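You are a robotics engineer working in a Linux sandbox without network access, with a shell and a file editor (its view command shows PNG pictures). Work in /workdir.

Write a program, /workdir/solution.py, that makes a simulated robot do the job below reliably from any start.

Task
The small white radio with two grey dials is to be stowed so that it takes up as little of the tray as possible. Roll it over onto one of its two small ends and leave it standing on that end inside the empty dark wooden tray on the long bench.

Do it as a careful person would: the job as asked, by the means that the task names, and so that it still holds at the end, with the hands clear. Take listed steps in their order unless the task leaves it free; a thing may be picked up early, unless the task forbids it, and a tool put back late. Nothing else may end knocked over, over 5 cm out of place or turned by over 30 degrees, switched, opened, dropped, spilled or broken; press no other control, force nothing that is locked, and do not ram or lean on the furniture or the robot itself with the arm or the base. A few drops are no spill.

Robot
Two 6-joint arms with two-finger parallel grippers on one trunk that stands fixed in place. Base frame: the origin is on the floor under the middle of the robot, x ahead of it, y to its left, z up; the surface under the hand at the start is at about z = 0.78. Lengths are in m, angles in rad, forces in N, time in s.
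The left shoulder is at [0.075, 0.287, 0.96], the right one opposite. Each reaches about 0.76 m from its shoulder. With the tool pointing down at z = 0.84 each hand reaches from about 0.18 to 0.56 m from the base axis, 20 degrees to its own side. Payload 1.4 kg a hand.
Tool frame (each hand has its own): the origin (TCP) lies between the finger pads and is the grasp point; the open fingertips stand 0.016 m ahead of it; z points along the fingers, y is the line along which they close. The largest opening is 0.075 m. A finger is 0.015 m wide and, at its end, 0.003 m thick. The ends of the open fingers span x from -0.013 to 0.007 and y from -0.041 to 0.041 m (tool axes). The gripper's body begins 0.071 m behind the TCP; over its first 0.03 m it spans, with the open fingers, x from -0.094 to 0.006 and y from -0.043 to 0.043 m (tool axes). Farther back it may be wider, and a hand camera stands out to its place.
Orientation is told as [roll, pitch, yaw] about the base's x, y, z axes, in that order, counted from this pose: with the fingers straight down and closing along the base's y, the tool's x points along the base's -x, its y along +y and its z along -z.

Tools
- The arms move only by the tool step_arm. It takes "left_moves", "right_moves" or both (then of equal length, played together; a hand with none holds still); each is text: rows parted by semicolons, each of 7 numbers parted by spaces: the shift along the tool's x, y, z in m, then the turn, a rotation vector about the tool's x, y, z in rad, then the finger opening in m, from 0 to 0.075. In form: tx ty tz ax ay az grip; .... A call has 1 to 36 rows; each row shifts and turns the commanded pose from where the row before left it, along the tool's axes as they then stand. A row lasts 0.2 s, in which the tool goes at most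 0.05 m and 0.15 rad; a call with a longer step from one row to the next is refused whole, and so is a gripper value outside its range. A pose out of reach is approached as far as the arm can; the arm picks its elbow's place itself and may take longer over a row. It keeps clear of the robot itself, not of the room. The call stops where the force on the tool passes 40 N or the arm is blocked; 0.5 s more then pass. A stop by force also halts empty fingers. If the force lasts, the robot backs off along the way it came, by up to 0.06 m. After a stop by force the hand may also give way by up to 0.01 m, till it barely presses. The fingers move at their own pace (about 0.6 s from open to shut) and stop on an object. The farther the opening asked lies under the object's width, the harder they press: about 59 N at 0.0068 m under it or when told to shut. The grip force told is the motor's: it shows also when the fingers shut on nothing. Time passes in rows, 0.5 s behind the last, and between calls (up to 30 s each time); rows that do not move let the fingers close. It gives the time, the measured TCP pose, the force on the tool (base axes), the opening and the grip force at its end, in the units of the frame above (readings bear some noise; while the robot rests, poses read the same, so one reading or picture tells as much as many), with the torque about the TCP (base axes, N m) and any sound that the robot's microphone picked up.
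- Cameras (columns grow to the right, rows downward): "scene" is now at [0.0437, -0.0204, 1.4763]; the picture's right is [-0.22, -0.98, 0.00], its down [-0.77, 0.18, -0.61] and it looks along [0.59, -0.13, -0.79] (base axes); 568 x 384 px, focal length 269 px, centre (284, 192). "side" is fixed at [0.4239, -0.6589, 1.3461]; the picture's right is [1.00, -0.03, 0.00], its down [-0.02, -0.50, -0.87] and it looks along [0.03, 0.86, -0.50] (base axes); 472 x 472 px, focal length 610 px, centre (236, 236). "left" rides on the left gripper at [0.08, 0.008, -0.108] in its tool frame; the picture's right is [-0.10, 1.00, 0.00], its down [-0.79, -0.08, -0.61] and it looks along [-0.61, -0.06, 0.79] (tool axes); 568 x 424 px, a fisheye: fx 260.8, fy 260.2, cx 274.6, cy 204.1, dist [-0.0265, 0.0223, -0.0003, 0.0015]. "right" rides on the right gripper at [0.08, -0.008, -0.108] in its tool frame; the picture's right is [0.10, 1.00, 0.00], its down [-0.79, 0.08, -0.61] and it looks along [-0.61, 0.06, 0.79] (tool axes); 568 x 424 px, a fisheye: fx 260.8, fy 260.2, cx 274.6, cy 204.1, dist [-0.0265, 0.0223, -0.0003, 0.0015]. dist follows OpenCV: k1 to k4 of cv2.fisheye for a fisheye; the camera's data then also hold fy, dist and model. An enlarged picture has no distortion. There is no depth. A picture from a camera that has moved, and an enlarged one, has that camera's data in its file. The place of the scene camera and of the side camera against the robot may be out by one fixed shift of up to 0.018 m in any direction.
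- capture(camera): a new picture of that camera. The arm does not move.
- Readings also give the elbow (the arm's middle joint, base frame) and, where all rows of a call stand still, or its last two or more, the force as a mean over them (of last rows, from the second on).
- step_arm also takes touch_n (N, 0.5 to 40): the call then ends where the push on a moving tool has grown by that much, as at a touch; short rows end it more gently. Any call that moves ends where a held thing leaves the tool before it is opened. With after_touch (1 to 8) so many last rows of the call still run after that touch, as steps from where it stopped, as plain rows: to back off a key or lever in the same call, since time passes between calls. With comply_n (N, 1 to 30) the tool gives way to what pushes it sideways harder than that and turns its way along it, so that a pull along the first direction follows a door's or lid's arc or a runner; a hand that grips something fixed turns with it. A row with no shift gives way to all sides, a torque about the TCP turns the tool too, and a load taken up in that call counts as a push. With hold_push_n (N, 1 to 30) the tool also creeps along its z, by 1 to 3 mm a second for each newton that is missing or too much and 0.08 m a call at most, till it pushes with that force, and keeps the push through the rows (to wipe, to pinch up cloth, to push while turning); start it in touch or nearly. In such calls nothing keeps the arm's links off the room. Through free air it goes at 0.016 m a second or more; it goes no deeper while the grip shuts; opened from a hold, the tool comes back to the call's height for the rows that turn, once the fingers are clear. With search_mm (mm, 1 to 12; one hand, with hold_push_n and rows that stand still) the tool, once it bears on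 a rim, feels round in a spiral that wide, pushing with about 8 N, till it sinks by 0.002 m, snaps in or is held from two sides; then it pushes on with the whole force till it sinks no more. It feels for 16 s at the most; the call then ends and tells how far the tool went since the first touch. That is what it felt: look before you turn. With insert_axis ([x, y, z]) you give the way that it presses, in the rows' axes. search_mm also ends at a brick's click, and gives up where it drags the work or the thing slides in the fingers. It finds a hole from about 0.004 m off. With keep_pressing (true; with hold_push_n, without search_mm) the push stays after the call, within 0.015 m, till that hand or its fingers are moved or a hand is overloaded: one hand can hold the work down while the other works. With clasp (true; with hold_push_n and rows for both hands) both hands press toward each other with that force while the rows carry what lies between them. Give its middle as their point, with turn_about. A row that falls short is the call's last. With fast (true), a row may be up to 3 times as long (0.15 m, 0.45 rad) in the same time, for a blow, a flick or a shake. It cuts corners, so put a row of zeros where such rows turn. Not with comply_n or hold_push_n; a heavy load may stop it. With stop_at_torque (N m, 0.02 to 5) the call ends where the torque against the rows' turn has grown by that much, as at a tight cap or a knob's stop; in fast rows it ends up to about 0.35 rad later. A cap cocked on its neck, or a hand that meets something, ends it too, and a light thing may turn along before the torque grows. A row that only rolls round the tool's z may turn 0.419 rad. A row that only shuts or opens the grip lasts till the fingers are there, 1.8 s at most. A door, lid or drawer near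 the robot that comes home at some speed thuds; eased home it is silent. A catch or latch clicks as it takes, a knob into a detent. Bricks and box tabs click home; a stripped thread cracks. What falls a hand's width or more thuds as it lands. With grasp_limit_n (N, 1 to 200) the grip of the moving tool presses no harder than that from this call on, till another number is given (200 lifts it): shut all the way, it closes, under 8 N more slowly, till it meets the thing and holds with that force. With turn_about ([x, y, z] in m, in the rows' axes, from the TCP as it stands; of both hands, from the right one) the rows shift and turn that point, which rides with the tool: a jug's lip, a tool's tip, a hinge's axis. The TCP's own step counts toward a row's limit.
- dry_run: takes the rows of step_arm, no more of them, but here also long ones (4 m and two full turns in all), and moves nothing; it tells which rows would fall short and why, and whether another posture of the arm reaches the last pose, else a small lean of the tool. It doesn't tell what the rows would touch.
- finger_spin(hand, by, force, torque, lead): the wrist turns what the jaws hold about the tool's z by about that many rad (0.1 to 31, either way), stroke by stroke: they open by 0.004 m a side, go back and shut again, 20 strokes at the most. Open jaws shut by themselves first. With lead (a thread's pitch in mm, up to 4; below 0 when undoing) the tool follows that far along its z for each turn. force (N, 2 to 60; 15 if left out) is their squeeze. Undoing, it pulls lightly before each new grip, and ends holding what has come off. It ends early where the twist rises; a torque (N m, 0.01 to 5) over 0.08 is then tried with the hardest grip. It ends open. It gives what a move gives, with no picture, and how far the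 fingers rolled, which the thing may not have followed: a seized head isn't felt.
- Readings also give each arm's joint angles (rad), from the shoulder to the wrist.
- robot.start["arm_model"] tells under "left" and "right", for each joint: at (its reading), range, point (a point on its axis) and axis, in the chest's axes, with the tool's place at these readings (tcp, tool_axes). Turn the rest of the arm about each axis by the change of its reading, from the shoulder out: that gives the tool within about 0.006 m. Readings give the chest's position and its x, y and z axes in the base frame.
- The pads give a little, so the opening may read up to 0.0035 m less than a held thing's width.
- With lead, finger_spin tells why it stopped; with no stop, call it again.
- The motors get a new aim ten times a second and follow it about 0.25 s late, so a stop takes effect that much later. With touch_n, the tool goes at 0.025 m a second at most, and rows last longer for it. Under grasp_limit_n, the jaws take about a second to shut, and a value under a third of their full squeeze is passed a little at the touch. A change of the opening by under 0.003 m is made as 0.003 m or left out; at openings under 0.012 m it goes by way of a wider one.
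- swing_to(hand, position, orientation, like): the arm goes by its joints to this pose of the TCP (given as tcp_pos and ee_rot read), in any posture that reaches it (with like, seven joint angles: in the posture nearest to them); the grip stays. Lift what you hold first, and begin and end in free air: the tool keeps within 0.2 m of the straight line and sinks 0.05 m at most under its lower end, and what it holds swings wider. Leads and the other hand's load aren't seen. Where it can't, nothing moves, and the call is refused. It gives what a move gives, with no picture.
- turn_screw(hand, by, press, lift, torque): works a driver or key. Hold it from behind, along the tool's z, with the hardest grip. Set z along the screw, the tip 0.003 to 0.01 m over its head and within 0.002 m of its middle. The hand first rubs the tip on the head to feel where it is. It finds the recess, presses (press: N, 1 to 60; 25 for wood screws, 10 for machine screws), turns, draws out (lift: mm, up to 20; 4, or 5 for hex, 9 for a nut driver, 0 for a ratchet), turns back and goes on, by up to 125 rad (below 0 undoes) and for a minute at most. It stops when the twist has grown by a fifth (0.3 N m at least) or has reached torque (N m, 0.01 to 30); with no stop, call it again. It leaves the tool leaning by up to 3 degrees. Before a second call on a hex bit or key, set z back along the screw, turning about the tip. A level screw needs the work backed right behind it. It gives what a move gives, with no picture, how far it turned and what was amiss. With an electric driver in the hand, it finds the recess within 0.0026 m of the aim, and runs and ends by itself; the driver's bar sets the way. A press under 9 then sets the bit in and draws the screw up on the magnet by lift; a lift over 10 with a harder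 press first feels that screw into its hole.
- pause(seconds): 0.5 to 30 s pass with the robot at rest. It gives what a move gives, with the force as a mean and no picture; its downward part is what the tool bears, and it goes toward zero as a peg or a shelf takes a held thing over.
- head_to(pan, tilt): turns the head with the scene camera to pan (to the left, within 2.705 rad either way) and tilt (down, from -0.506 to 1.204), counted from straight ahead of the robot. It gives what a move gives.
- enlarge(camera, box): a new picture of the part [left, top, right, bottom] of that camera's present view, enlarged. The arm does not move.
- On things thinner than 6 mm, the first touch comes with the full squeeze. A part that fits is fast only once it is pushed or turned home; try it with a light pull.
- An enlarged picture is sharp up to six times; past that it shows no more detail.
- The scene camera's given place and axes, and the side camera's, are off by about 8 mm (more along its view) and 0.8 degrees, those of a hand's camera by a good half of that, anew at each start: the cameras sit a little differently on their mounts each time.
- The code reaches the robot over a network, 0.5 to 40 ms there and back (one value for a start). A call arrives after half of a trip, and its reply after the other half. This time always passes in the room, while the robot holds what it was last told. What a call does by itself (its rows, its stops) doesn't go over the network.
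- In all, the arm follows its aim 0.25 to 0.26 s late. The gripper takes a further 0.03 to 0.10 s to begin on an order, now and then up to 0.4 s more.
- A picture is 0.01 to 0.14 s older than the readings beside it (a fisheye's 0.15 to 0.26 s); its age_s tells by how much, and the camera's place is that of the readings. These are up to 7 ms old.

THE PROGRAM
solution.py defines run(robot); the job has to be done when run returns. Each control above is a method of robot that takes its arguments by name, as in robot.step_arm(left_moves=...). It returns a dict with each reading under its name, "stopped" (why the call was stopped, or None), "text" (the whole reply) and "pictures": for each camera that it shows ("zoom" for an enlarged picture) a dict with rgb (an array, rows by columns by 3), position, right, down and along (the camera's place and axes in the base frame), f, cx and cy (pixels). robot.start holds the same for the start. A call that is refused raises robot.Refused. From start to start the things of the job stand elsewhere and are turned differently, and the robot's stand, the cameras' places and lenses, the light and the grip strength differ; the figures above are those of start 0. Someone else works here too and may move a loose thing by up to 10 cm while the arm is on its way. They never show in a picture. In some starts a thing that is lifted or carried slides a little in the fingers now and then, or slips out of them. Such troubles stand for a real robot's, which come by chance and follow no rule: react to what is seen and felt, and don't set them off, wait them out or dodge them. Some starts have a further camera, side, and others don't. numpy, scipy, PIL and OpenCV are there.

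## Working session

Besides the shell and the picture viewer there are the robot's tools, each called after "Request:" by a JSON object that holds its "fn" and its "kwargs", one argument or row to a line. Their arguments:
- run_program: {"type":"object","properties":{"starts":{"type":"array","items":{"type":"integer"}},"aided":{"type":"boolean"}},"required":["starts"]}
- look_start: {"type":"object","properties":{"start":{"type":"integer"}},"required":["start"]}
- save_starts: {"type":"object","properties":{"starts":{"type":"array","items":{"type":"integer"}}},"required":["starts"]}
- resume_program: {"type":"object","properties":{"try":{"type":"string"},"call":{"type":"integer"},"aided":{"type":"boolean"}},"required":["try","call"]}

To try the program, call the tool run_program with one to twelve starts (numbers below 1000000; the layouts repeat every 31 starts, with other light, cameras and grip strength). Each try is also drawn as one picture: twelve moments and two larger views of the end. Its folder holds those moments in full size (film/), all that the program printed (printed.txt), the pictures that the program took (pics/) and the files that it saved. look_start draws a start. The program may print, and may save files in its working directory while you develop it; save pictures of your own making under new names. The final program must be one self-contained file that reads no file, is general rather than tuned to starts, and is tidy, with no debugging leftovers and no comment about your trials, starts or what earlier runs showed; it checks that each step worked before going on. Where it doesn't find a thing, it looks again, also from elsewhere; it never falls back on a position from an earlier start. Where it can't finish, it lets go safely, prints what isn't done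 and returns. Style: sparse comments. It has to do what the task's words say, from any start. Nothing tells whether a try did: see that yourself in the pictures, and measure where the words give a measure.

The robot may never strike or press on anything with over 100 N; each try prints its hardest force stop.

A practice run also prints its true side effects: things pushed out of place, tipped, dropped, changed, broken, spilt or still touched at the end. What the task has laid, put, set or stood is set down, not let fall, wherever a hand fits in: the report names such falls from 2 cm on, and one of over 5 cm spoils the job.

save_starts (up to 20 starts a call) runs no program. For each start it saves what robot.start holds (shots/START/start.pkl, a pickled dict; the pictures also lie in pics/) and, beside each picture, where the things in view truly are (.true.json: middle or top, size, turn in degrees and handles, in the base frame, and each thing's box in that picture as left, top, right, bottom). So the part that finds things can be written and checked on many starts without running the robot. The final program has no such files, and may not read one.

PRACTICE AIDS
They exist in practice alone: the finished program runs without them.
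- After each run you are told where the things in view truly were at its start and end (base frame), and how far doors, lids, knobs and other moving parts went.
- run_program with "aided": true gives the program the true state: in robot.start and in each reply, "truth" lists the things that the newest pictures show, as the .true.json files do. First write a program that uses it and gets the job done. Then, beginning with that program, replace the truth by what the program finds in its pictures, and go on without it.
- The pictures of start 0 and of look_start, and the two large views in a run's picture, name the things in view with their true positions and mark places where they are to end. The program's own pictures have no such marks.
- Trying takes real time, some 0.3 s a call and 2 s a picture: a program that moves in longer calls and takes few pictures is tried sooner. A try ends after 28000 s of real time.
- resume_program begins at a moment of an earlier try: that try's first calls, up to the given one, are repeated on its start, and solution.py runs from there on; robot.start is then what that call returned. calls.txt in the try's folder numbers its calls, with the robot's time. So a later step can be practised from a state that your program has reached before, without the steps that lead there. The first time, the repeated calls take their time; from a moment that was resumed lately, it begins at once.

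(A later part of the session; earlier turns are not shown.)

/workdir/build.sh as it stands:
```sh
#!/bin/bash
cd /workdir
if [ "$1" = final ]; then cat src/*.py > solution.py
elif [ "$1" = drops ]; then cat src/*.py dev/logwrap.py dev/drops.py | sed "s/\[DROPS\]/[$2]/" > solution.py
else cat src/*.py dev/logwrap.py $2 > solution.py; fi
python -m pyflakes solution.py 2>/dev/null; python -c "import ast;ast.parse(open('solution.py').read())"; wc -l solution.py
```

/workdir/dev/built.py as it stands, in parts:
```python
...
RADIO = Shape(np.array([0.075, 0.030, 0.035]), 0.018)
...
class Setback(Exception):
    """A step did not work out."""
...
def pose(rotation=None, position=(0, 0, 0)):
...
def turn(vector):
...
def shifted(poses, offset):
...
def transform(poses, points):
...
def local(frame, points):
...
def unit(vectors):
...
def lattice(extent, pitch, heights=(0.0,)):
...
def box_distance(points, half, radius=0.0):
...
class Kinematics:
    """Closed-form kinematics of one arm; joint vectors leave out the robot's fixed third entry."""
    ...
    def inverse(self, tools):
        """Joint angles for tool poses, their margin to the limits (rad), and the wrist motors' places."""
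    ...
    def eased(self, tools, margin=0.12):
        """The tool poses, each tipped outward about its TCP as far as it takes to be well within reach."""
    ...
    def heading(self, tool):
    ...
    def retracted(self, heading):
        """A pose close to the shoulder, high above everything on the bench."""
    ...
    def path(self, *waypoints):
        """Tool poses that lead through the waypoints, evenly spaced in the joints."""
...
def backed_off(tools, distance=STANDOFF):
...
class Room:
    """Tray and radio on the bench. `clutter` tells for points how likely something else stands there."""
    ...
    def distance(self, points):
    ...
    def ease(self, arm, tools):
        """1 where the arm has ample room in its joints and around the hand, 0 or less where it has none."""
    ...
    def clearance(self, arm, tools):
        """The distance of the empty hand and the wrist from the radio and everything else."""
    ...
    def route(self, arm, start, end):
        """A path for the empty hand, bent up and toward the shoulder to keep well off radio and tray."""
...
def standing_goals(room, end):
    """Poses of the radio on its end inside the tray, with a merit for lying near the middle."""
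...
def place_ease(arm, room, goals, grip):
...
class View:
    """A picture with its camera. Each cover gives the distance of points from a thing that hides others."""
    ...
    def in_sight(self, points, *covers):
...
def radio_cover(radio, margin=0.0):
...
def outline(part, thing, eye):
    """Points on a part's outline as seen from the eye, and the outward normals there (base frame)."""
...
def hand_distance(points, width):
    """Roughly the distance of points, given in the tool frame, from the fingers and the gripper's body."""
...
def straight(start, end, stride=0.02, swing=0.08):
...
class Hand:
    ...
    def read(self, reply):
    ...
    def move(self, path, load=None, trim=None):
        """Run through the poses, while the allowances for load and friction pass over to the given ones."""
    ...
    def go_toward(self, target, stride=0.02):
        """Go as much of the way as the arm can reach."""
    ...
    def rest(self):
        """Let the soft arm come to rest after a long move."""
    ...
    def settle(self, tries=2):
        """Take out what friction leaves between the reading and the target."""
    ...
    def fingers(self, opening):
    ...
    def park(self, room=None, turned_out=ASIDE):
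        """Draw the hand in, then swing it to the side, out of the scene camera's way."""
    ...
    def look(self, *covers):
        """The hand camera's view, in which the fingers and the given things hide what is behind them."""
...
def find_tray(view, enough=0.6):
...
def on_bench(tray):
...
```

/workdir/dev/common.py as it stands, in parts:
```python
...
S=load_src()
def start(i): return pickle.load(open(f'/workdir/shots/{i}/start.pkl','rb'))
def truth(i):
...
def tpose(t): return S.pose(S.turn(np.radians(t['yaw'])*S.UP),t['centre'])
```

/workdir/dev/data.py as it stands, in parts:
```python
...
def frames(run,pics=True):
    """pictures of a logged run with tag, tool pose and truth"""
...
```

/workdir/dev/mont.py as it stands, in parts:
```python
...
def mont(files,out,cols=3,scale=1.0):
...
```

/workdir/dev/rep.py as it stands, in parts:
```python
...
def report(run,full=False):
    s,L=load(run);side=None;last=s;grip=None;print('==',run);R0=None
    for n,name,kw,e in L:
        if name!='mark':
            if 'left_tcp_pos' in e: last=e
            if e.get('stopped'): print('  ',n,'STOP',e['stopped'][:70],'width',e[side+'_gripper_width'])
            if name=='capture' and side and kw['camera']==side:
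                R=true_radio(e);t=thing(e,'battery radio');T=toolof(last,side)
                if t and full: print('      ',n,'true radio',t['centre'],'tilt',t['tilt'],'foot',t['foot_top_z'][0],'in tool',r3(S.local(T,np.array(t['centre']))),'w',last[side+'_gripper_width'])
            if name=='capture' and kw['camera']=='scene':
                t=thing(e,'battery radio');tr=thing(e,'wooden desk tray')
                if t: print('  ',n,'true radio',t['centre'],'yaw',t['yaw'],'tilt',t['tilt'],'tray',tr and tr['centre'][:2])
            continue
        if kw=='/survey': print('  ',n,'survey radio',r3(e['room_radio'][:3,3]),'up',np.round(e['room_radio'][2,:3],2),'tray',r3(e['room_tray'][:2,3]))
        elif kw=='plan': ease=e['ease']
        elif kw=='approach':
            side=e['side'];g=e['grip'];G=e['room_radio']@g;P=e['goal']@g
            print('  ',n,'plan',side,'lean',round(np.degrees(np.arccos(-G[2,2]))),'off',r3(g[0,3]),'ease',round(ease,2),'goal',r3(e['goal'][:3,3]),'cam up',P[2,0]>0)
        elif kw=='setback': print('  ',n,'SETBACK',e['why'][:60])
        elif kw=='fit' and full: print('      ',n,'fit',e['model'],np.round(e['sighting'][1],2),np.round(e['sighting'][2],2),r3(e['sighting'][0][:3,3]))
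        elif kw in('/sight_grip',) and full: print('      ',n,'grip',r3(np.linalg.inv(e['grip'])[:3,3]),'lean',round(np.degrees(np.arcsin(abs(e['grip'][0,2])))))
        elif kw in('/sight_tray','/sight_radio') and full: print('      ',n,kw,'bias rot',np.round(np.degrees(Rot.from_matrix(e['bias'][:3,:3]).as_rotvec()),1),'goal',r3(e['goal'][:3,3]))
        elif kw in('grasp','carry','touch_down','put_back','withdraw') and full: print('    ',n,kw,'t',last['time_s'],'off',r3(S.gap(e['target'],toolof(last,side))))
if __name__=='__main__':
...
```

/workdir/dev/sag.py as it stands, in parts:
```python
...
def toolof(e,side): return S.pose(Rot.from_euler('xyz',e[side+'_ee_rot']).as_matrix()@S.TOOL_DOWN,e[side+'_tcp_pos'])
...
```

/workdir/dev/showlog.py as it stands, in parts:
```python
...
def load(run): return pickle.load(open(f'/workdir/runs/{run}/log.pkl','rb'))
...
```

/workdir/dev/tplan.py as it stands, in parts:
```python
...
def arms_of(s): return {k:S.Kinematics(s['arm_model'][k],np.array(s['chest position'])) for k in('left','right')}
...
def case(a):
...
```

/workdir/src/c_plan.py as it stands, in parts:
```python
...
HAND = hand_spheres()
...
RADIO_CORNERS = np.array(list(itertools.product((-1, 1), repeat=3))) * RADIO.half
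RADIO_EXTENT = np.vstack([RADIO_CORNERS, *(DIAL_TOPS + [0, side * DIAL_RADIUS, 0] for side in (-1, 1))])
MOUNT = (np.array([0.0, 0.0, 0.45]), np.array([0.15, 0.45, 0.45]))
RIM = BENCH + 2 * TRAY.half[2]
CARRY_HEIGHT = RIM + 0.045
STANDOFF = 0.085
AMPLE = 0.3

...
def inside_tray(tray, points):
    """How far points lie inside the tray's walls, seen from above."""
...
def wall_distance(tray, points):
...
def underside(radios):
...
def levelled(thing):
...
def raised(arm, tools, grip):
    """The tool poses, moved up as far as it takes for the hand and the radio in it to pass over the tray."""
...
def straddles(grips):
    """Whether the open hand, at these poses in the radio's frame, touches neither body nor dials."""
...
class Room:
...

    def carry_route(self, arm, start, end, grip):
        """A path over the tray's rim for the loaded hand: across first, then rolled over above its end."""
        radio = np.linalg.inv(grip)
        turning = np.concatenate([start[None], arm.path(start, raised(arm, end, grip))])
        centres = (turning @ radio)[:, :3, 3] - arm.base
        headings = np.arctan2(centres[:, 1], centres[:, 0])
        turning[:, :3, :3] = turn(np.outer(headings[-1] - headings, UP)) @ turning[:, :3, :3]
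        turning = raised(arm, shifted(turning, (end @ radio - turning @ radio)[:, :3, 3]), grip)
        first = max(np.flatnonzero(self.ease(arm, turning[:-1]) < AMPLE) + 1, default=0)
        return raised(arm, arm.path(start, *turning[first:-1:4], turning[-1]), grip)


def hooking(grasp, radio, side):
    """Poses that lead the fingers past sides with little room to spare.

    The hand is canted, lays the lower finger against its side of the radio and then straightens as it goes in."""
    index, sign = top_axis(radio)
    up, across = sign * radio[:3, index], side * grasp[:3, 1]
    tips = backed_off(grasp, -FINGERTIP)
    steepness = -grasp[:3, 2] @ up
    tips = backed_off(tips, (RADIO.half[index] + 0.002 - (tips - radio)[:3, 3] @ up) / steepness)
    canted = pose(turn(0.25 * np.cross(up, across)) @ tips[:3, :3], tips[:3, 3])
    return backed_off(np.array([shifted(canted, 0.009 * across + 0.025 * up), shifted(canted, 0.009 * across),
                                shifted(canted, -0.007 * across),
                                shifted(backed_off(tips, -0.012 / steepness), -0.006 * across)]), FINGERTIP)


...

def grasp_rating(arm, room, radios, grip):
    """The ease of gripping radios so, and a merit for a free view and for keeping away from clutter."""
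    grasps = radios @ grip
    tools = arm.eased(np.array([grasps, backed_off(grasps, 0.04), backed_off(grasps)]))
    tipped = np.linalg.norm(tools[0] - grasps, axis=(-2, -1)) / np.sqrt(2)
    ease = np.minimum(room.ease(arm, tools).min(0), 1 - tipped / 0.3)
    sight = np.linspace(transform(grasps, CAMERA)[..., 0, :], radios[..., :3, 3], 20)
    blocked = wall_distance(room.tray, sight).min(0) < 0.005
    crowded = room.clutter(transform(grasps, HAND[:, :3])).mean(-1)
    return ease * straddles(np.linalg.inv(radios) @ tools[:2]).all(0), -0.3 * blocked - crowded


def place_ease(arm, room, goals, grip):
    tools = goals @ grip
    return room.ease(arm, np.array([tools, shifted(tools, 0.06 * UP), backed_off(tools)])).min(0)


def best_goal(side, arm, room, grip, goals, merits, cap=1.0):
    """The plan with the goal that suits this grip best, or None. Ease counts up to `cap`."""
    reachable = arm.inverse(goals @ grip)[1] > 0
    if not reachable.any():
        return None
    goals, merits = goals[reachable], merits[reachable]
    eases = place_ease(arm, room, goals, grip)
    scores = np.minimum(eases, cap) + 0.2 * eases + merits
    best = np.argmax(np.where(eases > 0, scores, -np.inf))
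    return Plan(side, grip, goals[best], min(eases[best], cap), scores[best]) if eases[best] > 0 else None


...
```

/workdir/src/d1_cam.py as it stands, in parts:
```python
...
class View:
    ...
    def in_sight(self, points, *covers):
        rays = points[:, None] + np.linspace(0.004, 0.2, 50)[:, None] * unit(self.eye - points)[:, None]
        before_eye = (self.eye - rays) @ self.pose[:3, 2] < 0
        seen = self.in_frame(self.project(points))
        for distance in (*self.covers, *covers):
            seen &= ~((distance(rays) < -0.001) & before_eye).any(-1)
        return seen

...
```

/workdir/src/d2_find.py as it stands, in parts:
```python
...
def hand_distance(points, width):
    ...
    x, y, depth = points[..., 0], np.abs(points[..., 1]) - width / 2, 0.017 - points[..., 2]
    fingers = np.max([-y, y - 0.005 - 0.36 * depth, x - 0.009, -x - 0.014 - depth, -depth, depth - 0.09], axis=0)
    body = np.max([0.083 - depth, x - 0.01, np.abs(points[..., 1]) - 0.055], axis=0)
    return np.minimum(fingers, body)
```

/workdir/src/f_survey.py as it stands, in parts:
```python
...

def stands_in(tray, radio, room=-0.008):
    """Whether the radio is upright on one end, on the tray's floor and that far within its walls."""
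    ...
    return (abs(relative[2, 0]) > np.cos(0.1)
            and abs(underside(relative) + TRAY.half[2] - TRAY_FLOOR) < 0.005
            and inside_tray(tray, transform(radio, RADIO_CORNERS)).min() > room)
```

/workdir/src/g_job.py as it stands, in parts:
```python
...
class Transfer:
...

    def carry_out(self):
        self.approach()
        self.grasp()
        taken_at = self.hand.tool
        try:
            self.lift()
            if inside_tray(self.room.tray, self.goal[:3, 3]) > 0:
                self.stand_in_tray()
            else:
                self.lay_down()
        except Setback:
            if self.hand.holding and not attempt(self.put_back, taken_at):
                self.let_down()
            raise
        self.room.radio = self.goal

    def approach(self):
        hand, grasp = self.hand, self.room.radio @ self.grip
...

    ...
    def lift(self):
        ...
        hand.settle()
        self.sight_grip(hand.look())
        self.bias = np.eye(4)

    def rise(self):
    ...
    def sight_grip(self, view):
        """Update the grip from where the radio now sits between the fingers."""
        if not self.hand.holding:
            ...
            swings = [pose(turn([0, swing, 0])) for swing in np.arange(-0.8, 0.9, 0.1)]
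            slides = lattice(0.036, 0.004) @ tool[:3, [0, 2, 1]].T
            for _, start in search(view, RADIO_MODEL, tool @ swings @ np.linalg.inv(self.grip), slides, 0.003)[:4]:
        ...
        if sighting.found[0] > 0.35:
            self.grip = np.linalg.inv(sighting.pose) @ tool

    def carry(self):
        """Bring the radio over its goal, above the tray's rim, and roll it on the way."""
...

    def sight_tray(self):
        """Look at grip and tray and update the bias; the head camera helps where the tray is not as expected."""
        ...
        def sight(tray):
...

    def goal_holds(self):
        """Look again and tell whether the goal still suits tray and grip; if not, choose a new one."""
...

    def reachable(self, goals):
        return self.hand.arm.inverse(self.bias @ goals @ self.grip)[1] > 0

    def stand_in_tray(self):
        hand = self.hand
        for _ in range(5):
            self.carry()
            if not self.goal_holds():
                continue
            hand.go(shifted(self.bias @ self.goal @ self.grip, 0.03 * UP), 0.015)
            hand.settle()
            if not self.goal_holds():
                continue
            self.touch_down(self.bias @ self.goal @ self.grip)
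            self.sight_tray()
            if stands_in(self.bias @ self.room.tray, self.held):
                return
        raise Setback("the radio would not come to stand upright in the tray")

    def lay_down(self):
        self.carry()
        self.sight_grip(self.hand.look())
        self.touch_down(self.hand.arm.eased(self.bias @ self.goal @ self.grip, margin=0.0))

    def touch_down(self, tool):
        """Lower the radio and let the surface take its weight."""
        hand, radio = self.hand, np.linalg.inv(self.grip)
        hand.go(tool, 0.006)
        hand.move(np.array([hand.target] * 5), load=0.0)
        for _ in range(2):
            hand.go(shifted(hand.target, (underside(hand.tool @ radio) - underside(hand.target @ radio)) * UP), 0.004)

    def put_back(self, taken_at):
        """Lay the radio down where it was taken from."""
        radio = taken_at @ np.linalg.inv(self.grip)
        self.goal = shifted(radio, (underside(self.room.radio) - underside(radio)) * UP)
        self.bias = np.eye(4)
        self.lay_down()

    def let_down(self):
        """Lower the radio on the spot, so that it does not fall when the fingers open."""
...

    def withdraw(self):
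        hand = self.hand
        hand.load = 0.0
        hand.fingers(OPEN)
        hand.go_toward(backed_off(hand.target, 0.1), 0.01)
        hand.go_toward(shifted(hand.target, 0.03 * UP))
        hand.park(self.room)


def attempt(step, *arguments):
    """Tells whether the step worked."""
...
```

```bash
cd /workdir/dev; cat > t26.py <<'E'
from viz import *
s,L=load('018_start23')
arm=S.Kinematics(s['arm_model']['right'],np.array(s['chest position']));print(arm.limits)
for n,name,kw,e in L:
    if name=='mark' and kw=='put_back':
        room=S.Room(e['room_tray'],e['room_radio'],None);g=e['grip'];goal=e['goal'];b=e['bias']
        T=goal@g
        for P in (T,S.shifted(T,.06*S.UP),S.backed_off(T),b@T):
            q,m,mot=arm.inverse(P);print(q,m,room.ease(arm,P),(room.distance(S.transform(P,S.HAND[:,:3]))-S.HAND[:,3]).min(),room.distance(mot).min()-.045)
        goals,mer=S.standing_goals(room,np.sign(goal[2,0]))
        E=S.place_ease(arm,room,goals,g);M=arm.inverse(b@goals@g)[1]
        for i in np.argsort(-E)[:8]: print(goals[i][:3,3],E[i],M[i])
        break
ims=[]
for f in frames('018_start23'):
    if f['n'] in(73,37,14) and f['key']=='right':
        v=S.View(f['pic']);tool=f['tool'];w=f['reply']['right_gripper_width']
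        ys,xs=np.mgrid[0:424:4,0:568:4];u=(np.stack([xs,ys],-1)-v.centre)/v.focal;th=np.linalg.norm(u,axis=-1,keepdims=True)
        d=np.concatenate([u/th*np.sin(th),np.cos(th)],-1)@v.pose[:3,:3].T
        P=v.eye+d[:,:,None]*np.linspace(.02,.2,90)[:,None]
        hit=(S.hand_distance(S.local(tool,P),w)<-.001).any(-1)
        im=np.clip(v.rgb*1.3,0,255).astype(np.uint8);im[ys[hit],xs[hit]]=(0,255,0);ims.append(im)
mont(ims,'/workdir/pics/a.png',3,1.1)
E
python t26.py
```

```text
[[-2.5831  3.0194]
 [-1.5359  2.0595]
 [ 0.0349  3.0543]
 [-1.5359  1.5359]
 [ 0.0349  3.1067]
 [-2.0595  2.0595]]
[0.5557 0.7731 1.8732 0.4093 0.4006 1.6687] 0.36571142525731215 0.3021963704940201 0.011043927409880402 0.013805533275421257
[0.5557 0.6188 1.8445 0.5923 0.4006 1.6687] 0.36571142525731215 1.0 0.038848430483544215 0.07380403035317834
[0.3511 0.8097 1.6485 1.0615 0.4313 1.1632] 0.3964134897433891 -0.004730280798787663 0.004905394384024247 0.03684566414339467
[0.5809 0.8066 1.8636 0.3708 0.3985 1.7825] 0.2770024069101946 -0.16878128771820533 0.0016243742456358932 0.0048961997066389595
[0.2875 0.0664 0.859 ] -0.004730280798787663 0.2770024069101944
[0.3123 0.0635 0.859 ] -0.20069165965817576 -0.05417171825598999
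[0.2875 0.0664 0.859 ] -0.21651554095590608 -0.14620532705914036
[0.34   0.0855 0.859 ] -0.2906854990797897 -0.07256417896629541
[0.3371 0.0607 0.859 ] -0.29068549907979035 0.03470571239245812
[0.3152 0.0884 0.859 ] -0.3114592109701353 -0.15606781725660523
[0.2903 0.0913 0.859 ] -0.32357450063840254 0.1576000470879937
[0.3152 0.0884 0.859 ] -0.3322262961367243 0.26167053428919496
```

View /workdir/pics/a.png

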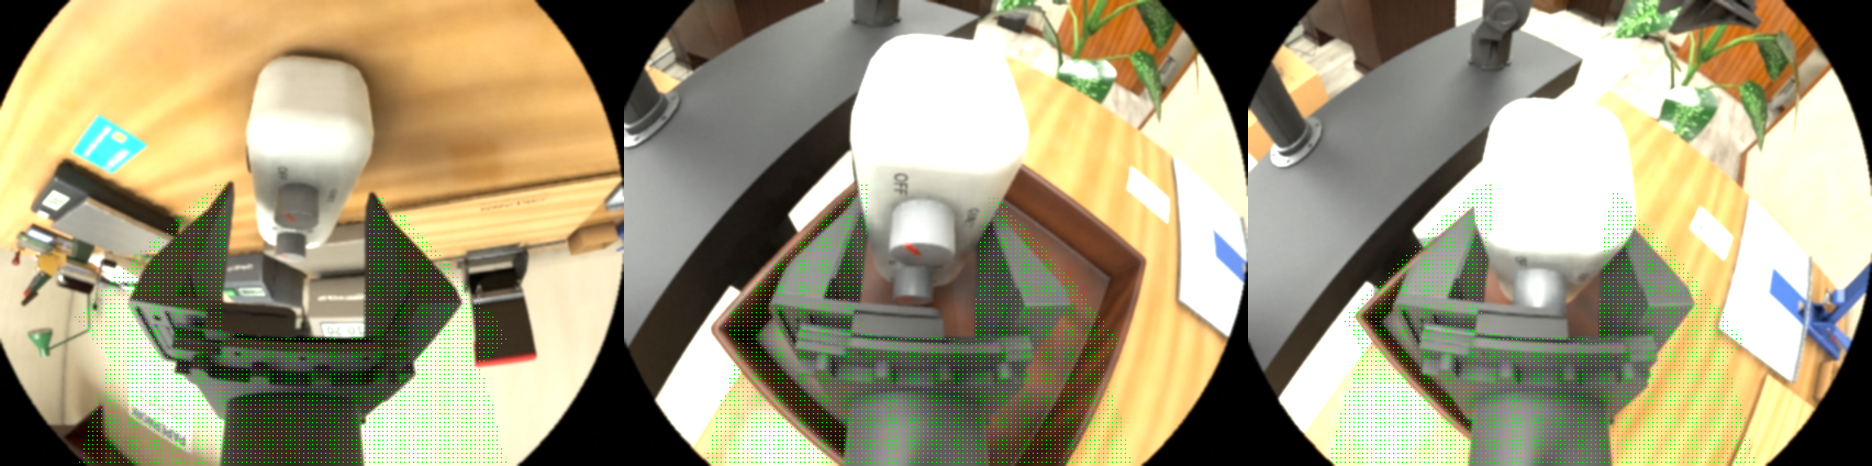

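```bash
cd /workdir; rm -rf src_v2; cp -r src src_v2; python - <<'E'
def sub(f,a,b):
    s=open(f).read(); assert s.count(a)==1,(f,a,s.count(a)); open(f,'w').write(s.replace(a,b))
def between(f,a,b,new):
    s=open(f).read(); i=s.index(a); j=s.index(b,i); open(f,'w').write(s[:i]+new+s[j:])
sub('src/d1_cam.py','np.linspace(0.004, 0.2, 50)[:, None]','np.arange(0.004, 0.36, 0.005)[:, None]')
between('src/d2_find.py','    body = np.max([0.083','    return np.minimum(fingers','''    plate = np.max([0.083 - depth, depth - 0.112, x - 0.01, -x - 0.1, np.abs(points[..., 1]) - 0.052], axis=0)
    wrist = np.maximum(0.083 - depth, np.hypot(x + 0.04, points[..., 1]) - 0.042)
''')
sub('src/d2_find.py','return np.minimum(fingers, body)','return np.min([fingers, plate, wrist], axis=0)')
E
cd dev; python t26.py >/dev/null; cat > t27.py <<'E'
from viz import *
from S import *
# grip sighting on the picture of the slid radio
R='/workdir/runs/017_start23/pics/'
def pic(n):
    j=json.load(open(R+n+'.json'));j['rgb']=cv2.imread(R+n+'.png')[...,::-1].copy();return j
print({k:v for k,v in pic('118_right').items() if k!='rgb'})
E
python t27.py; cat tplan.py troute.py
```

```text
{'position': [0.5649, -0.1503, 0.9336], 'right': [-0.2282, 0.9735, -0.0126], 'down': [-0.0012, 0.0126, 0.9999], 'along': [0.9736, 0.2282, -0.0018], 'f': 260.8, 'cx': 274.6, 'cy': 204.1, 'fy': 260.2, 'dist': [-0.0265, 0.0223, -0.0003, 0.0015], 'model': 'fisheye', 'age_s': 0.208}
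from common import *
import time
from multiprocessing import Pool
def arms_of(s): return {k:S.Kinematics(s['arm_model'][k],np.array(s['chest position'])) for k in('left','right')}
yaw=lambda R:round(np.degrees(np.arctan2(R[1,0],R[0,0])))
def desc(P,radio):
    G=radio@P.grip;L=P.goal@P.grip
    return f"{P.side[0]} lean {np.degrees(np.arccos(-G[2,2])):3.0f} off {abs(P.grip[0,3]):.2f} ease {P.ease:.2f} score {P.score:.2f} "+(f"above {int(L[2,0]>0)}" if abs(P.goal[2,0])>.9 else f"RELAY to {np.round(P.goal[:2,3],2)} {yaw(P.goal)}")
def case(a):
    i,k=a;rng=np.random.default_rng(i*100+k);s=start(i);t=truth(i);tray=tpose(t['wooden desk tray']);R=tpose(t['battery radio'])
    if k:
        for _ in range(100):
            d=rng.uniform(.04,.1);an=rng.uniform(0,6.28);R2=S.shifted(R,[d*np.cos(an),d*np.sin(an),0])
            if S.inside_tray(tray,S.transform(R2,S.RADIO_CORNERS)).max()<-.02 and R2[0,3]<.65: break
        R=R2
    room=S.Room(tray,R,lambda p:np.zeros(p.shape[:-1]));t0=time.time()
    try: P=S.choose_plan(arms_of(s),room)
    except S.Setback: P=None
    return i,k,R[:2,3],P,R,time.time()-t0
if __name__=='__main__':
    with Pool(2) as P: res=P.map(case,[(i,k) for i in range(31) for k in range(6)],1)
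    for i,k,xy,p,R,t in res:
        d=desc(p,R) if p else 'NONE'
        if not p or p.ease<.5 or 'above 1' not in d: print(i,k,np.round(xy,2),yaw(R),d,round(t,1))
from tplan import *
def chk(a):
    i,k,xy,p,R,_=case(a)
    if p is None: return a,None
    s=start(i);tray=tpose(truth(i)['wooden desk tray']);arm=arms_of(s)[p.side];room=S.Room(tray,R,lambda p:np.zeros(p.shape[:-1]))
    g=R@p.grip;look=arm.eased(S.shifted(S.backed_off(g),.04*S.UP));din=arm.retracted(arm.heading(look))
    A=room.route(arm,din,look);ca=room.clearance(arm,A).min();ma=arm.inverse(A)[1].min()
    up=S.raised(arm,arm.eased(g,.04),p.grip);C=room.carry_route(arm,up,p.goal@p.grip,p.grip);RC=C@np.linalg.inv(p.grip);k=np.argmax(np.linalg.norm(RC[:,:2,3]-p.goal[:2,3],axis=1)<.02)
    mc=arm.inverse(C)[1].min();dq=np.abs(np.diff(arm.inverse(C)[0],axis=0)).max();hi=S.underside(C@np.linalg.inv(p.grip));cc=room.distance(arm.inverse(C)[2]).min()-.045
    room.radio=p.goal;b=arm.eased(S.shifted(S.backed_off(p.goal@p.grip),.03*S.UP),0);B=room.route(arm,b,arm.retracted(arm.heading(b)))
    return a,np.array([np.degrees(np.arcsin(np.abs(C[:,2,1]).max())),np.degrees(np.arccos(RC[k,2,2])),ca,ma,mc,dq,hi.min(),hi.max(),cc,len(C),room.clearance(arm,b),room.clearance(arm,B).min(),arm.inverse(B)[1].min(),np.abs(np.diff(arm.inverse(B)[0],axis=0)).max()])
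if __name__=='__main__':
    with Pool(2) as P: res=P.map(chk,[(i,k) for i in range(31) for k in range(3)],1)
    X=np.array([r for a,r in res if r is not None])
    for j,n in enumerate('closing_tilt tilt_on_arrival appr_clear appr_margin carry_margin carry_dq low high motor_clear rows back_clear park_clear park_margin park_dq'.split()): print(n,np.round(np.percentile(X[:,j],[0,5,50,95,100]),3))
```

View /workdir/pics/a.png

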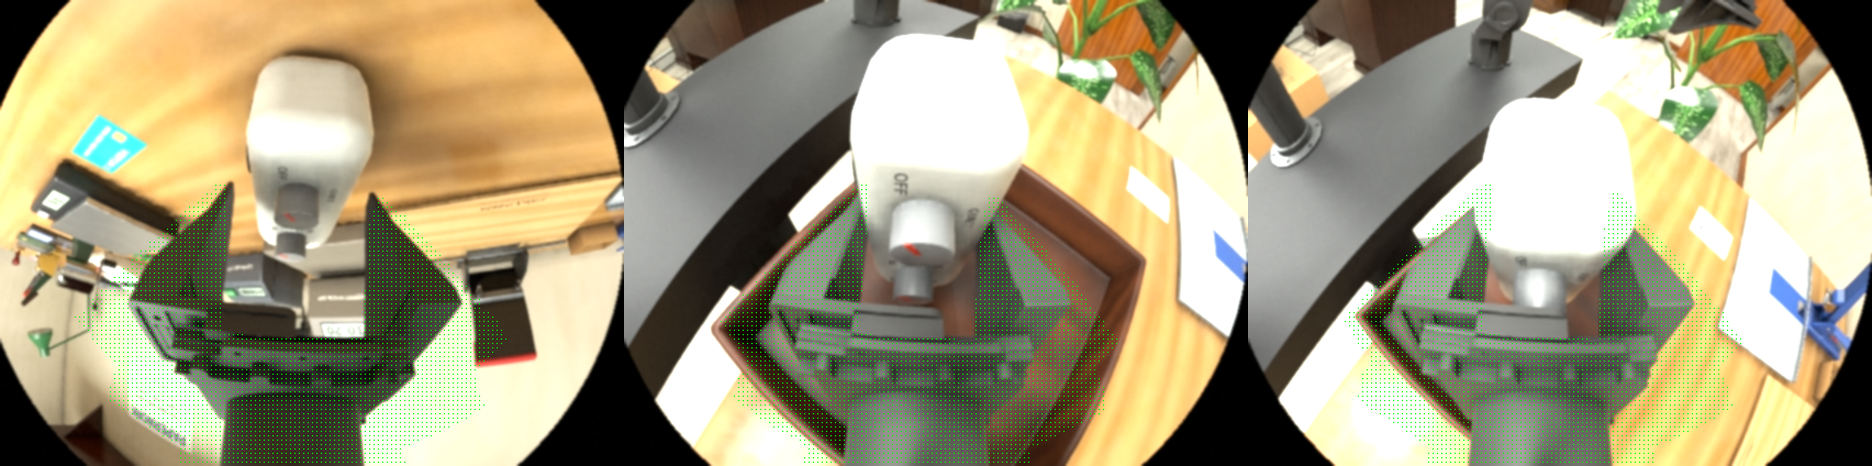

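```bash
cd /workdir; cat > dev/ed.py <<'E'
def sub(f,a,b):
    f='/workdir/src/'+f;s=open(f).read(); assert s.count(a)==1,(f,a,s.count(a)); open(f,'w').write(s.replace(a,b))
def between(f,a,b,new):
    f='/workdir/src/'+f;s=open(f).read(); i=s.index(a); j=s.index(b,i); open(f,'w').write(s[:i]+new+s[j:])
E
cd dev; python - <<'E'
from ed import *
sub('d2_find.py','depth - 0.112, x - 0.01, -x - 0.1, np.abs(points[..., 1]) - 0.052]','depth - 0.105, x - 0.006, -x - 0.1, np.abs(points[..., 1]) - 0.046]')
between('c_plan.py','    def carry_route(','\n\ndef hooking','''    def way_over(self, arm, start, end, grip):
        """A path over the tray's rim for the loaded hand, to above its end. It rolls only as far as it must."""
        radio = np.linalg.inv(grip)
        turning = np.concatenate([start[None], arm.path(start, raised(arm, end, grip))])
        centres = (turning @ radio)[:, :3, 3] - arm.base
        headings = np.arctan2(centres[:, 1], centres[:, 0])
        turning[:, :3, :3] = turn(np.outer(headings[-1] - headings, UP)) @ turning[:, :3, :3]
        turning = raised(arm, shifted(turning, (end @ radio - turning @ radio)[:, :3, 3]), grip)
        first = max(np.flatnonzero(self.ease(arm, turning[:-1]) < AMPLE) + 1, default=0)
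        return raised(arm, arm.path(start, turning[first]), grip)

    def way_round(self, arm, start, end, grip):
        """A path that rolls the radio about its middle, down at the end's height as far as the walls allow."""
        radio = np.linalg.inv(grip)
        tools = np.concatenate([start[None], arm.path(start, end)])
        radios = tools @ radio
        offsets = np.linspace(radios[0, :3, 3], radios[-1, :3, 3], len(tools)) - radios[:, :3, 3]
        offsets[:, 2] = underside(radios[-1]) - underside(radios)
        lifts = np.arange(0, 0.1, 0.005)
        options = arm.eased(np.array([shifted(tools, offsets + lift * UP) for lift in lifts]), margin=0.04)
        walls = wall_distance(self.tray, transform(options @ radio, RADIO_BELTS)).min(-1) - 0.02
        hands = self.distance(transform(options, HAND[:, :3])) - HAND[:, 3] - 0.02
        motors = self.distance(arm.inverse(options)[2]) - 0.06
        room = np.minimum(walls, np.concatenate([hands, motors], axis=-1).min(-1))
        needed = (lifts[:, None] * (room < min(room[0, -1], 0) - 0.001)).max(0)
        needed[0] = -offsets[0, 2]
        steps = np.arange(len(tools))
        heights = np.maximum((needed - 0.012 * np.abs(steps[:, None] - steps)).max(1), 0)
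        tools = arm.eased(shifted(tools, offsets + heights[:, None] * UP), margin=0.04)
        return arm.path(start, *tools[2:-1:2], end)
''')
sub('c_plan.py','MOUNT = (','RADIO_BELTS = np.vstack([RADIO_CORNERS * [length, 1, 1] for length in (0.2, 0.6)] + [RADIO_EXTENT])\nMOUNT = (')
between('c_plan.py','def place_ease(','\n\ndef best_goal','''def way_out(grip, up):
    """Poses in the radio's frame that draw the open hand off it, and upward where body and dials leave room."""
    for slope in (0.8, 0.4, 0.0):
        way = np.array([shifted(backed_off(grip, step), slope * step * up) for step in (0.02, 0.04, 0.06, STANDOFF)])
        if straddles(way).all():
            break
    return way


def place_ease(arm, room, goals, grip):
    """The ease of setting the radio down at these goals and of leaving it there."""
    up = goals[..., 2, :3].reshape(-1, 3)[0]
    return room.ease(arm, np.array([goals @ tool for tool in (grip, shifted(grip, 0.06 * up), *way_out(grip, up))])).min(0)
''')
E
sed -i 's/S.choose_plan(arms_of(s),room)/S.choose_plan(arms_of(s),room,[])/' tplan.py; time python tplan.py
```

```text
0 1 [ 0.65 -0.15] -53 r lean  20 off 0.02 ease 0.27 score 1.20 RELAY to [ 0.57 -0.24] -53 7.0
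3 0 [ 0.58 -0.04] 176 r lean  20 off 0.00 ease 0.43 score 1.32 RELAY to [ 0.53 -0.08] 176 8.5
4 3 [0.59 0.01] -162 l lean  40 off 0.03 ease 0.31 score 0.63 RELAY to [ 0.53 -0.04] 178 6.5
7 1 [ 0.64 -0.15] -46 r lean  35 off 0.02 ease 0.71 score 0.88 above 0 1.1
17 3 [ 0.4  -0.08] -1 l lean  25 off 0.00 ease 0.44 score 0.82 above 1 1.4
20 1 [ 0.64 -0.12] 149 r lean  25 off 0.02 ease 0.45 score 0.84 above 1 0.4
20 2 [ 0.65 -0.13] 149 r lean  25 off 0.02 ease 0.39 score 0.77 above 1 0.4
24 1 [ 0.61 -0.01] -174 r lean  25 off 0.00 ease 0.22 score 0.67 RELAY to [ 0.53 -0.08] -174 4.5
30 4 [ 0.63 -0.  ] -94 r lean  40 off 0.03 ease 0.33 score 0.98 RELAY to [ 0.57 -0.04] -94 8.8
real	2m25.177s
user	4m24.218s
sys	0m20.761s
```

```bash
cd /workdir/dev; cat > t28.py <<'E'
from sag import *
# found shares of the grip sightings in all logged runs
rows=[]
for d in sorted(glob.glob('/workdir/runs/01[2-8]*/log.pkl')):
    run=d.split('/')[-2];s,L=load(run);cur=None;stack=[]
    for n,name,kw,e in L:
        if name!='mark': continue
        if kw=='sight_grip': cur=[]
        elif kw=='fit' and cur is not None: cur.append((e['sighting'][2][0],e['sighting'][1][0]))
        elif kw=='/sight_grip':
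            if cur:
                g=e['grip'];m=(S.RADIO.half-np.abs(g[:3,3]))[np.abs(g[:3,1])<.7].min()
                rows.append((round(max(cur)[0],2),round(max(cur)[1],2),round(m,3),run,n))
            cur=None
print(len(rows))
for r in sorted(rows)[:12]: print(*r)
print()
for r in sorted(rows,key=lambda r:r[2])[:14]: print(*r)
E
python t28.py; python - <<'E'
from common import *
for i in (3,):
    t=truth(i);print(t['wooden desk tray']['centre'],t['wooden desk tray']['yaw'],t['battery radio']['centre'])
E
```

```text
93
0.52 1.0 0.014 016_start15 68
0.54 0.91 0.03 014_start8 23
0.56 1.0 0.028 015_start9 22
0.57 0.79 -0.017 018_start23 285
0.57 1.0 0.032 015_start14 44
0.58 0.79 -0.017 018_start23 282
0.58 0.79 -0.017 018_start23 290
0.58 1.0 0.029 014_start9 23
0.61 0.95 0.013 018_start23 42
0.61 1.0 0.03 016_start18 54
0.63 0.95 0.014 018_start23 37
0.63 1.0 0.029 015_start12 50

0.69 0.79 -0.017 018_start23 274
0.71 0.77 -0.017 018_start23 278
0.58 0.79 -0.017 018_start23 282
0.57 0.79 -0.017 018_start23 285
0.58 0.79 -0.017 018_start23 290
0.61 0.95 0.013 018_start23 42
0.96 1.0 0.014 016_start15 64
0.52 1.0 0.014 016_start15 68
0.83 0.95 0.014 018_start23 28
0.8 0.95 0.014 018_start23 33
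0.63 0.95 0.014 018_start23 37
0.86 1.0 0.015 018_start23 24
0.74 1.0 0.019 015_start9 159
0.88 1.0 0.019 016_start16 66
[0.45, 0.15, 0.807] 90.0 [0.58, -0.039, 0.815]
```

```bash
cd /workdir/dev; python - <<'E'
from ed import *
sub('c_plan.py','STANDOFF = 0.085\n','HOVER = 0.03\nSTANDOFF = 0.085\nSTEPS_BACK = (0.02, 0.04, 0.06, STANDOFF)\n')
sub('c_plan.py','for step in (0.02, 0.04, 0.06, STANDOFF)]','for step in STEPS_BACK]')
sub('c_plan.py','np.array([grasps, backed_off(grasps, 0.04), backed_off(grasps)])','np.array([backed_off(grasps, step) for step in (0, *STEPS_BACK)])')
sub('c_plan.py','@ tools[:2])','@ tools[:3])')
sub('c_plan.py','''    return room.ease(arm, np.array([goals @ tool for tool in (grip, shifted(grip, 0.06 * up), *way_out(grip, up))])).min(0)
''','''    tools = [grip, shifted(grip, HOVER * up), *way_out(grip, up)]
    return room.ease(arm, np.array([goals @ tool for tool in tools])).min(0)
''')
sub('c_plan.py','def grasp_rating(','''def slanted(goals, grip, slant):
    """The goals, tipped onto an edge so that the hand comes in more steeply."""
    tipped = goals @ pose(turn(slant * unit(np.cross(goals[0, 2, :3], grip[:3, 2]))))
    return shifted(tipped, (underside(goals) - underside(tipped))[:, None] * UP)


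def grasp_rating(''')
between('f_survey.py','def stands_in(','''            and abs(under''','''def stands_in(tray, radio, slant=0.0):
    """Whether the radio is upright on one end, on the tray's floor and within its walls."""
    relative = np.linalg.inv(tray) @ radio
    return (abs(relative[2, 0]) > np.cos(slant + 0.1)
''')
sub('f_survey.py','.min() > room)','.min() > -0.008)')
between('g_job.py','    def carry_out(','    def approach','''    def carry_out(self):
        self.approach()
        self.grasp()
        bias, grasp = self.bias, self.room.radio @ self.grip
        try:
            self.lift()
            if inside_tray(self.room.tray, self.goal[:3, 3]) > 0:
                self.stand_in_tray()
            else:
                self.lay_down()
        except Setback:
            if self.hand.holding and not attempt(self.put_back, bias, grasp):
                self.let_down()
            raise
        self.room.radio = self.goal

''')
sub('g_job.py','''        self.sight_grip(hand.look())
        self.bias = np.eye(4)
''','''        if not self.sight_grip(hand.look()) or box_distance(self.grip[:3, 3], RADIO.half) > -0.003:
            raise Setback("the radio has slid to the fingertips")
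        self.bias = np.eye(4)
''')
sub('g_job.py','"""Update the grip from where the radio now sits between the fingers."""','"""Update the grip from where the radio now sits between the fingers. Tells whether it was seen there."""')
sub('g_job.py','lattice(0.036, 0.004)','lattice(0.052, 0.004)')
sub('g_job.py','''            self.grip = np.linalg.inv(sighting.pose) @ tool
''','''            self.grip = np.linalg.inv(sighting.pose) @ tool
        return sighting.found[0] > 0.35
''')
between('g_job.py','    def carry(self)','    def sight_tray','''    def cross(self):
        """Bring the radio over its goal, above the tray's rim."""
        hand = self.hand
        self.rise()
        hand.move(self.room.way_over(hand.arm, hand.target, self.bias @ self.goal @ self.grip, self.grip))
        hand.rest()

    def roll(self, tool):
        hand = self.hand
        way = self.room.way_round(hand.arm, np.linalg.inv(self.bias) @ hand.target, tool, self.grip)
        hand.move(hand.arm.eased(self.bias @ way, margin=0.0))
        hand.rest()

''')
between('g_job.py','    def goal_holds(','        hand.move(np.array([hand.target] * 5)','''    def reachable(self, goals):
        return self.hand.arm.inverse(self.bias @ goals @ self.grip)[1] > 0

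    def goal_holds(self):
        return (place_ease(self.hand.arm, self.room, self.goal, self.grip) > 0 and self.reachable(self.goal)
                and inside_tray(self.room.tray, transform(self.goal, RADIO_CORNERS)).min() > 0.015)

    def choose_goal(self):
        """Suit the goal to tray and grip as last seen. Let go at a slight slant, the radio rights itself."""
        upright, merits = standing_goals(self.room, np.sign(self.goal[2, 0]))
        options = []
        for slant in (0.0, 0.08, 0.16):
            goals = slanted(upright, self.grip, slant)
            within = self.reachable(goals)
            options.append(best_goal(self.hand.side, self.hand.arm, self.room, self.grip, goals[within], merits[within]))
        if not any(options):
            raise Setback("the radio cannot be stood in the tray with this grip")
        self.goal = max(filter(None, options), key=lambda plan: min(plan.ease, AMPLE)).goal

    def stand_in_tray(self):
        self.choose_goal()
        self.cross()
        self.sight_tray()
        for _ in range(5):
            self.choose_goal()
            self.roll(shifted(self.goal @ self.grip, HOVER * UP))
            self.sight_tray()
            if not self.goal_holds():
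                continue
            self.touch_down()
            self.sight_tray()
            if stands_in(self.bias @ self.room.tray, self.held, slant=gap(levelled(self.goal), self.goal)[1]):
                return
        raise Setback("the radio would not come to stand upright in the tray")

    def lay_down(self):
        self.cross()
        self.roll(raised(self.hand.arm, self.goal @ self.grip, self.grip))
        self.sight_grip(self.hand.look())
        self.touch_down()

    def touch_down(self):
        """Lower the radio to its goal and let the surface take its weight."""
        hand, radio = self.hand, np.linalg.inv(self.grip)
        tool = self.bias @ self.goal @ self.grip
        hand.go(hand.arm.eased(shifted(tool, 0.7 * HOVER * UP), margin=0.0), 0.01)
        hand.settle()
        hand.go(hand.arm.eased(tool, margin=0.0), 0.005)
''')
between('g_job.py','    def put_back(','    def let_down','''    def put_back(self, bias, grasp):
        """Lay the radio down where it was taken from, as flat as the present grip allows."""
        lying = self.room.radio
        goals = np.array([lying, *straight(lying, grasp @ np.linalg.inv(self.grip), stride=0.1)])
        goals = shifted(goals, (underside(lying) - underside(goals))[:, None] * UP)
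        self.goal = goals[np.argmax(np.minimum(self.room.ease(self.hand.arm, goals @ self.grip), 0))]
        self.bias = bias
        self.lay_down()

''')
between('g_job.py','    def withdraw(','        hand.park(self.room)','''    def withdraw(self):
        hand = self.hand
        radio = hand.target @ np.linalg.inv(self.grip)
        away = radio @ way_out(self.grip, radio[2, :3])[-1] if hand.holding else backed_off(hand.target)
        hand.load = 0.0
        hand.fingers(OPEN)
        hand.go_toward(away, 0.01)
        hand.go_toward(shifted(backed_off(hand.target, 0.015), 0.03 * UP))
''')
E
cd ..; ./build.sh; awk 'length>120{print FILENAME": "FNR": "length}' src/*.py; grep -n "def sight_tray" -A22 src/g_job.py
```

```text
1321 solution.py
src/g_job.py: 169: 121
135:    def sight_tray(self):
136-        """Look at grip and tray and update the bias; the head camera helps where the tray is not as expected."""
137-        hand, room = self.hand, self.room
138-        view = hand.look()
139-        self.sight_grip(view)
140-        view.covers.append(radio_cover(self.held, 0.003))
141-
142-        def sight(tray):
143-            return fit(view, TRAY_MODEL, self.bias @ tray, resting_spread(tray, 0.015, 0.06, 0.06), reach=0.03)
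144-
145-        sighting = sight(room.tray)
146-        if sighting.found[0] < max(0.15, 0.8 * sighting.seen[0]):
147-            tray = find_tray(View(hand.robot.capture(camera="scene")["pictures"]["scene"]), enough=0.35)
148-            other = sighting if tray is None else sight(on_bench(tray))
149-            if 2 * other.found[0] - other.seen[0] > 2 * sighting.found[0] - sighting.seen[0] + 0.05:
150-                room.tray, sighting = on_bench(tray), other
151-            if sighting.found[0] < 0.6 * sighting.seen[0]:
152-                raise Setback("the tray is not to be seen under the hand")
153-        self.bias = sighting.pose @ np.linalg.inv(room.tray)
154-
155-    def reachable(self, goals):
156-        return self.hand.arm.inverse(self.bias @ goals @ self.grip)[1] > 0
157-
```

```bash
cd /workdir/dev; python - <<'E'
from ed import *
sub('g_job.py','''            options.append(best_goal(self.hand.side, self.hand.arm, self.room, self.grip, goals[within], merits[within]))
''','''            options.append(best_goal(hand.side, hand.arm, room, self.grip, goals[within], merits[within]))
''')
sub('g_job.py','''        upright, merits = standing_goals(self.room, np.sign(self.goal[2, 0]))
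''','''        hand, room = self.hand, self.room
        upright, merits = standing_goals(room, np.sign(self.goal[2, 0]))
''')
E
cat > troute.py <<'E'
from tplan import *
from sag import toolof
def seen(s,side,tool,grip,tray):
    p=dict(s['pictures'][side]);v=S.View(p);M=tool@np.linalg.inv(toolof(s,side));v.pose=M@v.pose;v.eye=v.pose[:3,3]
    v.covers=[lambda q:S.hand_distance(S.local(tool,q),.06),S.radio_cover(tool@np.linalg.inv(grip),.003)]
    return v.in_sight(S.outline(S.TRAY_MODEL[0],tray,v.eye)[0]).mean()
def chk(a):
    i,k,xy,p,R,_=case(a)
    if p is None or abs(p.goal[2,0])<.9: return a,None
    s=start(i);tray=tpose(truth(i)['wooden desk tray']);arm=arms_of(s)[p.side];room=S.Room(tray,R,lambda p:np.zeros(p.shape[:-1]))
    g=R@p.grip;ig=np.linalg.inv(p.grip)
    up=S.raised(arm,arm.eased(g,.04),p.grip);A=room.way_over(arm,up,p.goal@p.grip,p.grip)
    t=time.time();B=room.way_round(arm,A[-1],S.shifted(p.goal@p.grip,S.HOVER*S.UP),p.grip);t=time.time()-t;RB=B@ig
    tilt=np.degrees(np.arcsin(np.abs(RB[:,2,0])));u=S.underside(RB)-.784
    hand=(room.distance(S.transform(B,S.HAND[:,:3]))-S.HAND[:,3]).min();wall=S.wall_distance(tray,S.transform(RB,S.RADIO_BELTS)).min()
    q=arm.inverse(B)[0]
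    room.radio=p.goal;b=arm.eased(S.shifted(S.backed_off(p.goal@S.way_out(p.grip,p.goal[2,:3])[-1],.015),.03*S.UP),0);W=room.route(arm,b,arm.retracted(arm.heading(b)))
    return a,np.array([np.degrees(np.arcsin(abs((A[-1]@ig)[2,0]))),seen(s,p.side,A[-1],p.grip,tray),seen(s,p.side,B[-1],p.grip,tray),arm.inverse(A)[1].min(),arm.inverse(B)[1].min(),hand,wall,u.min(),np.median(u),u[tilt>45].max(),len(A),len(B),np.abs(np.diff(q,2,axis=0)).max() if len(q)>2 else 0,t,room.clearance(arm,b),room.clearance(arm,W).min(),arm.inverse(W)[1].min(),p.ease])
if __name__=='__main__':
    with Pool(2) as P: res=P.map(chk,[(i,k) for i in range(31) for k in range(3)],1)
    X=np.array([r for a,r in res if r is not None]);K=[a for a,r in res if r is not None]
    for j,n in enumerate('tilt_on_arrival seen_over seen_hover over_margin round_margin hand wall low median high45 rowsA rowsB jerk time back_clear park_clear park_margin ease'.split()): print(n,np.round(np.percentile(X[:,j],[0,5,50,95,100]),3),K[X[:,j].argmin()],K[X[:,j].argmax()])
E
time python troute.py
```

```text
tilt_on_arrival [ 0.     0.     0.007  6.558 12.021] (8, 1) (20, 2)
seen_over [0.319 0.347 0.438 0.547 0.575] (10, 2) (4, 0)
seen_hover [0.406 0.438 0.553 0.675 0.7  ] (7, 1) (22, 0)
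over_margin [0.124 0.164 0.528 1.113 1.21 ] (19, 0) (27, 1)
round_margin [0.032 0.113 0.237 0.436 0.508] (7, 2) (15, 2)
hand [0.017 0.027 0.043 0.056 0.057] (22, 1) (28, 2)
wall [0.014 0.015 0.025 0.046 0.049] (2, 0) (2, 1)
low [0.028 0.028 0.029 0.029 0.029] (2, 1) (30, 0)
median [0.029 0.029 0.029 0.03  0.05 ] (27, 1) (2, 0)
high45 [0.029 0.029 0.029 0.032 0.049] (27, 1) (1, 0)
rowsA [ 7.  8. 11. 17. 20.] (24, 2) (9, 0)
rowsB [16.   18.   24.   37.55 41.  ] (2, 1) (2, 0)
jerk [0.016 0.024 0.031 0.05  0.078] (4, 0) (7, 2)
time [0.016 0.019 0.025 0.034 0.035] (16, 0) (2, 0)
back_clear [0.068 0.073 0.102 0.111 0.116] (12, 1) (30, 2)
park_clear [0.069 0.074 0.093 0.11  0.116] (12, 1) (30, 2)
park_margin [-0.     0.004  0.047  0.101  0.101] (26, 0) (5, 0)
ease [0.39  0.617 0.831 0.914 0.914] (20, 2) (5, 1)
real	1m26.854s
user	2m40.982s
sys	0m10.058s
```

```bash
cd /workdir/dev; python - <<'E'
from ed import *
sub('c_plan.py','RADIO_BELTS)).min(-1) - 0.02\n','RADIO_BELTS)).min(-1) - 0.028\n')
between('g_job.py','        sighting = sight(room.tray)\n','    def reachable','''        sighting = sight(room.tray)
        if sighting.found[0] < max(0.15, 0.8 * sighting.seen[0]):
            tray = find_tray(View(hand.robot.capture(camera="scene")["pictures"]["scene"]), enough=0.35)
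            other = sighting if tray is None else sight(on_bench(tray))
            if 2 * other.found[0] - other.seen[0] > 2 * sighting.found[0] - sighting.seen[0] + 0.05:
                room.tray, sighting = on_bench(tray), other
            if sighting.found[0] < max(0.1, 0.6 * sighting.seen[0]):
                if tray is None or gap(tray, room.tray)[0] > 0.025:
                    raise Setback("the tray is not to be seen under the hand")
                return
        self.bias = sighting.pose @ np.linalg.inv(room.tray)

''')
E
sed -i "s/'grasp','carry','touch_down'/'grasp','cross','roll','touch_down'/" rep.py; cd ..; ./build.sh
```

```text
1324 solution.py
```

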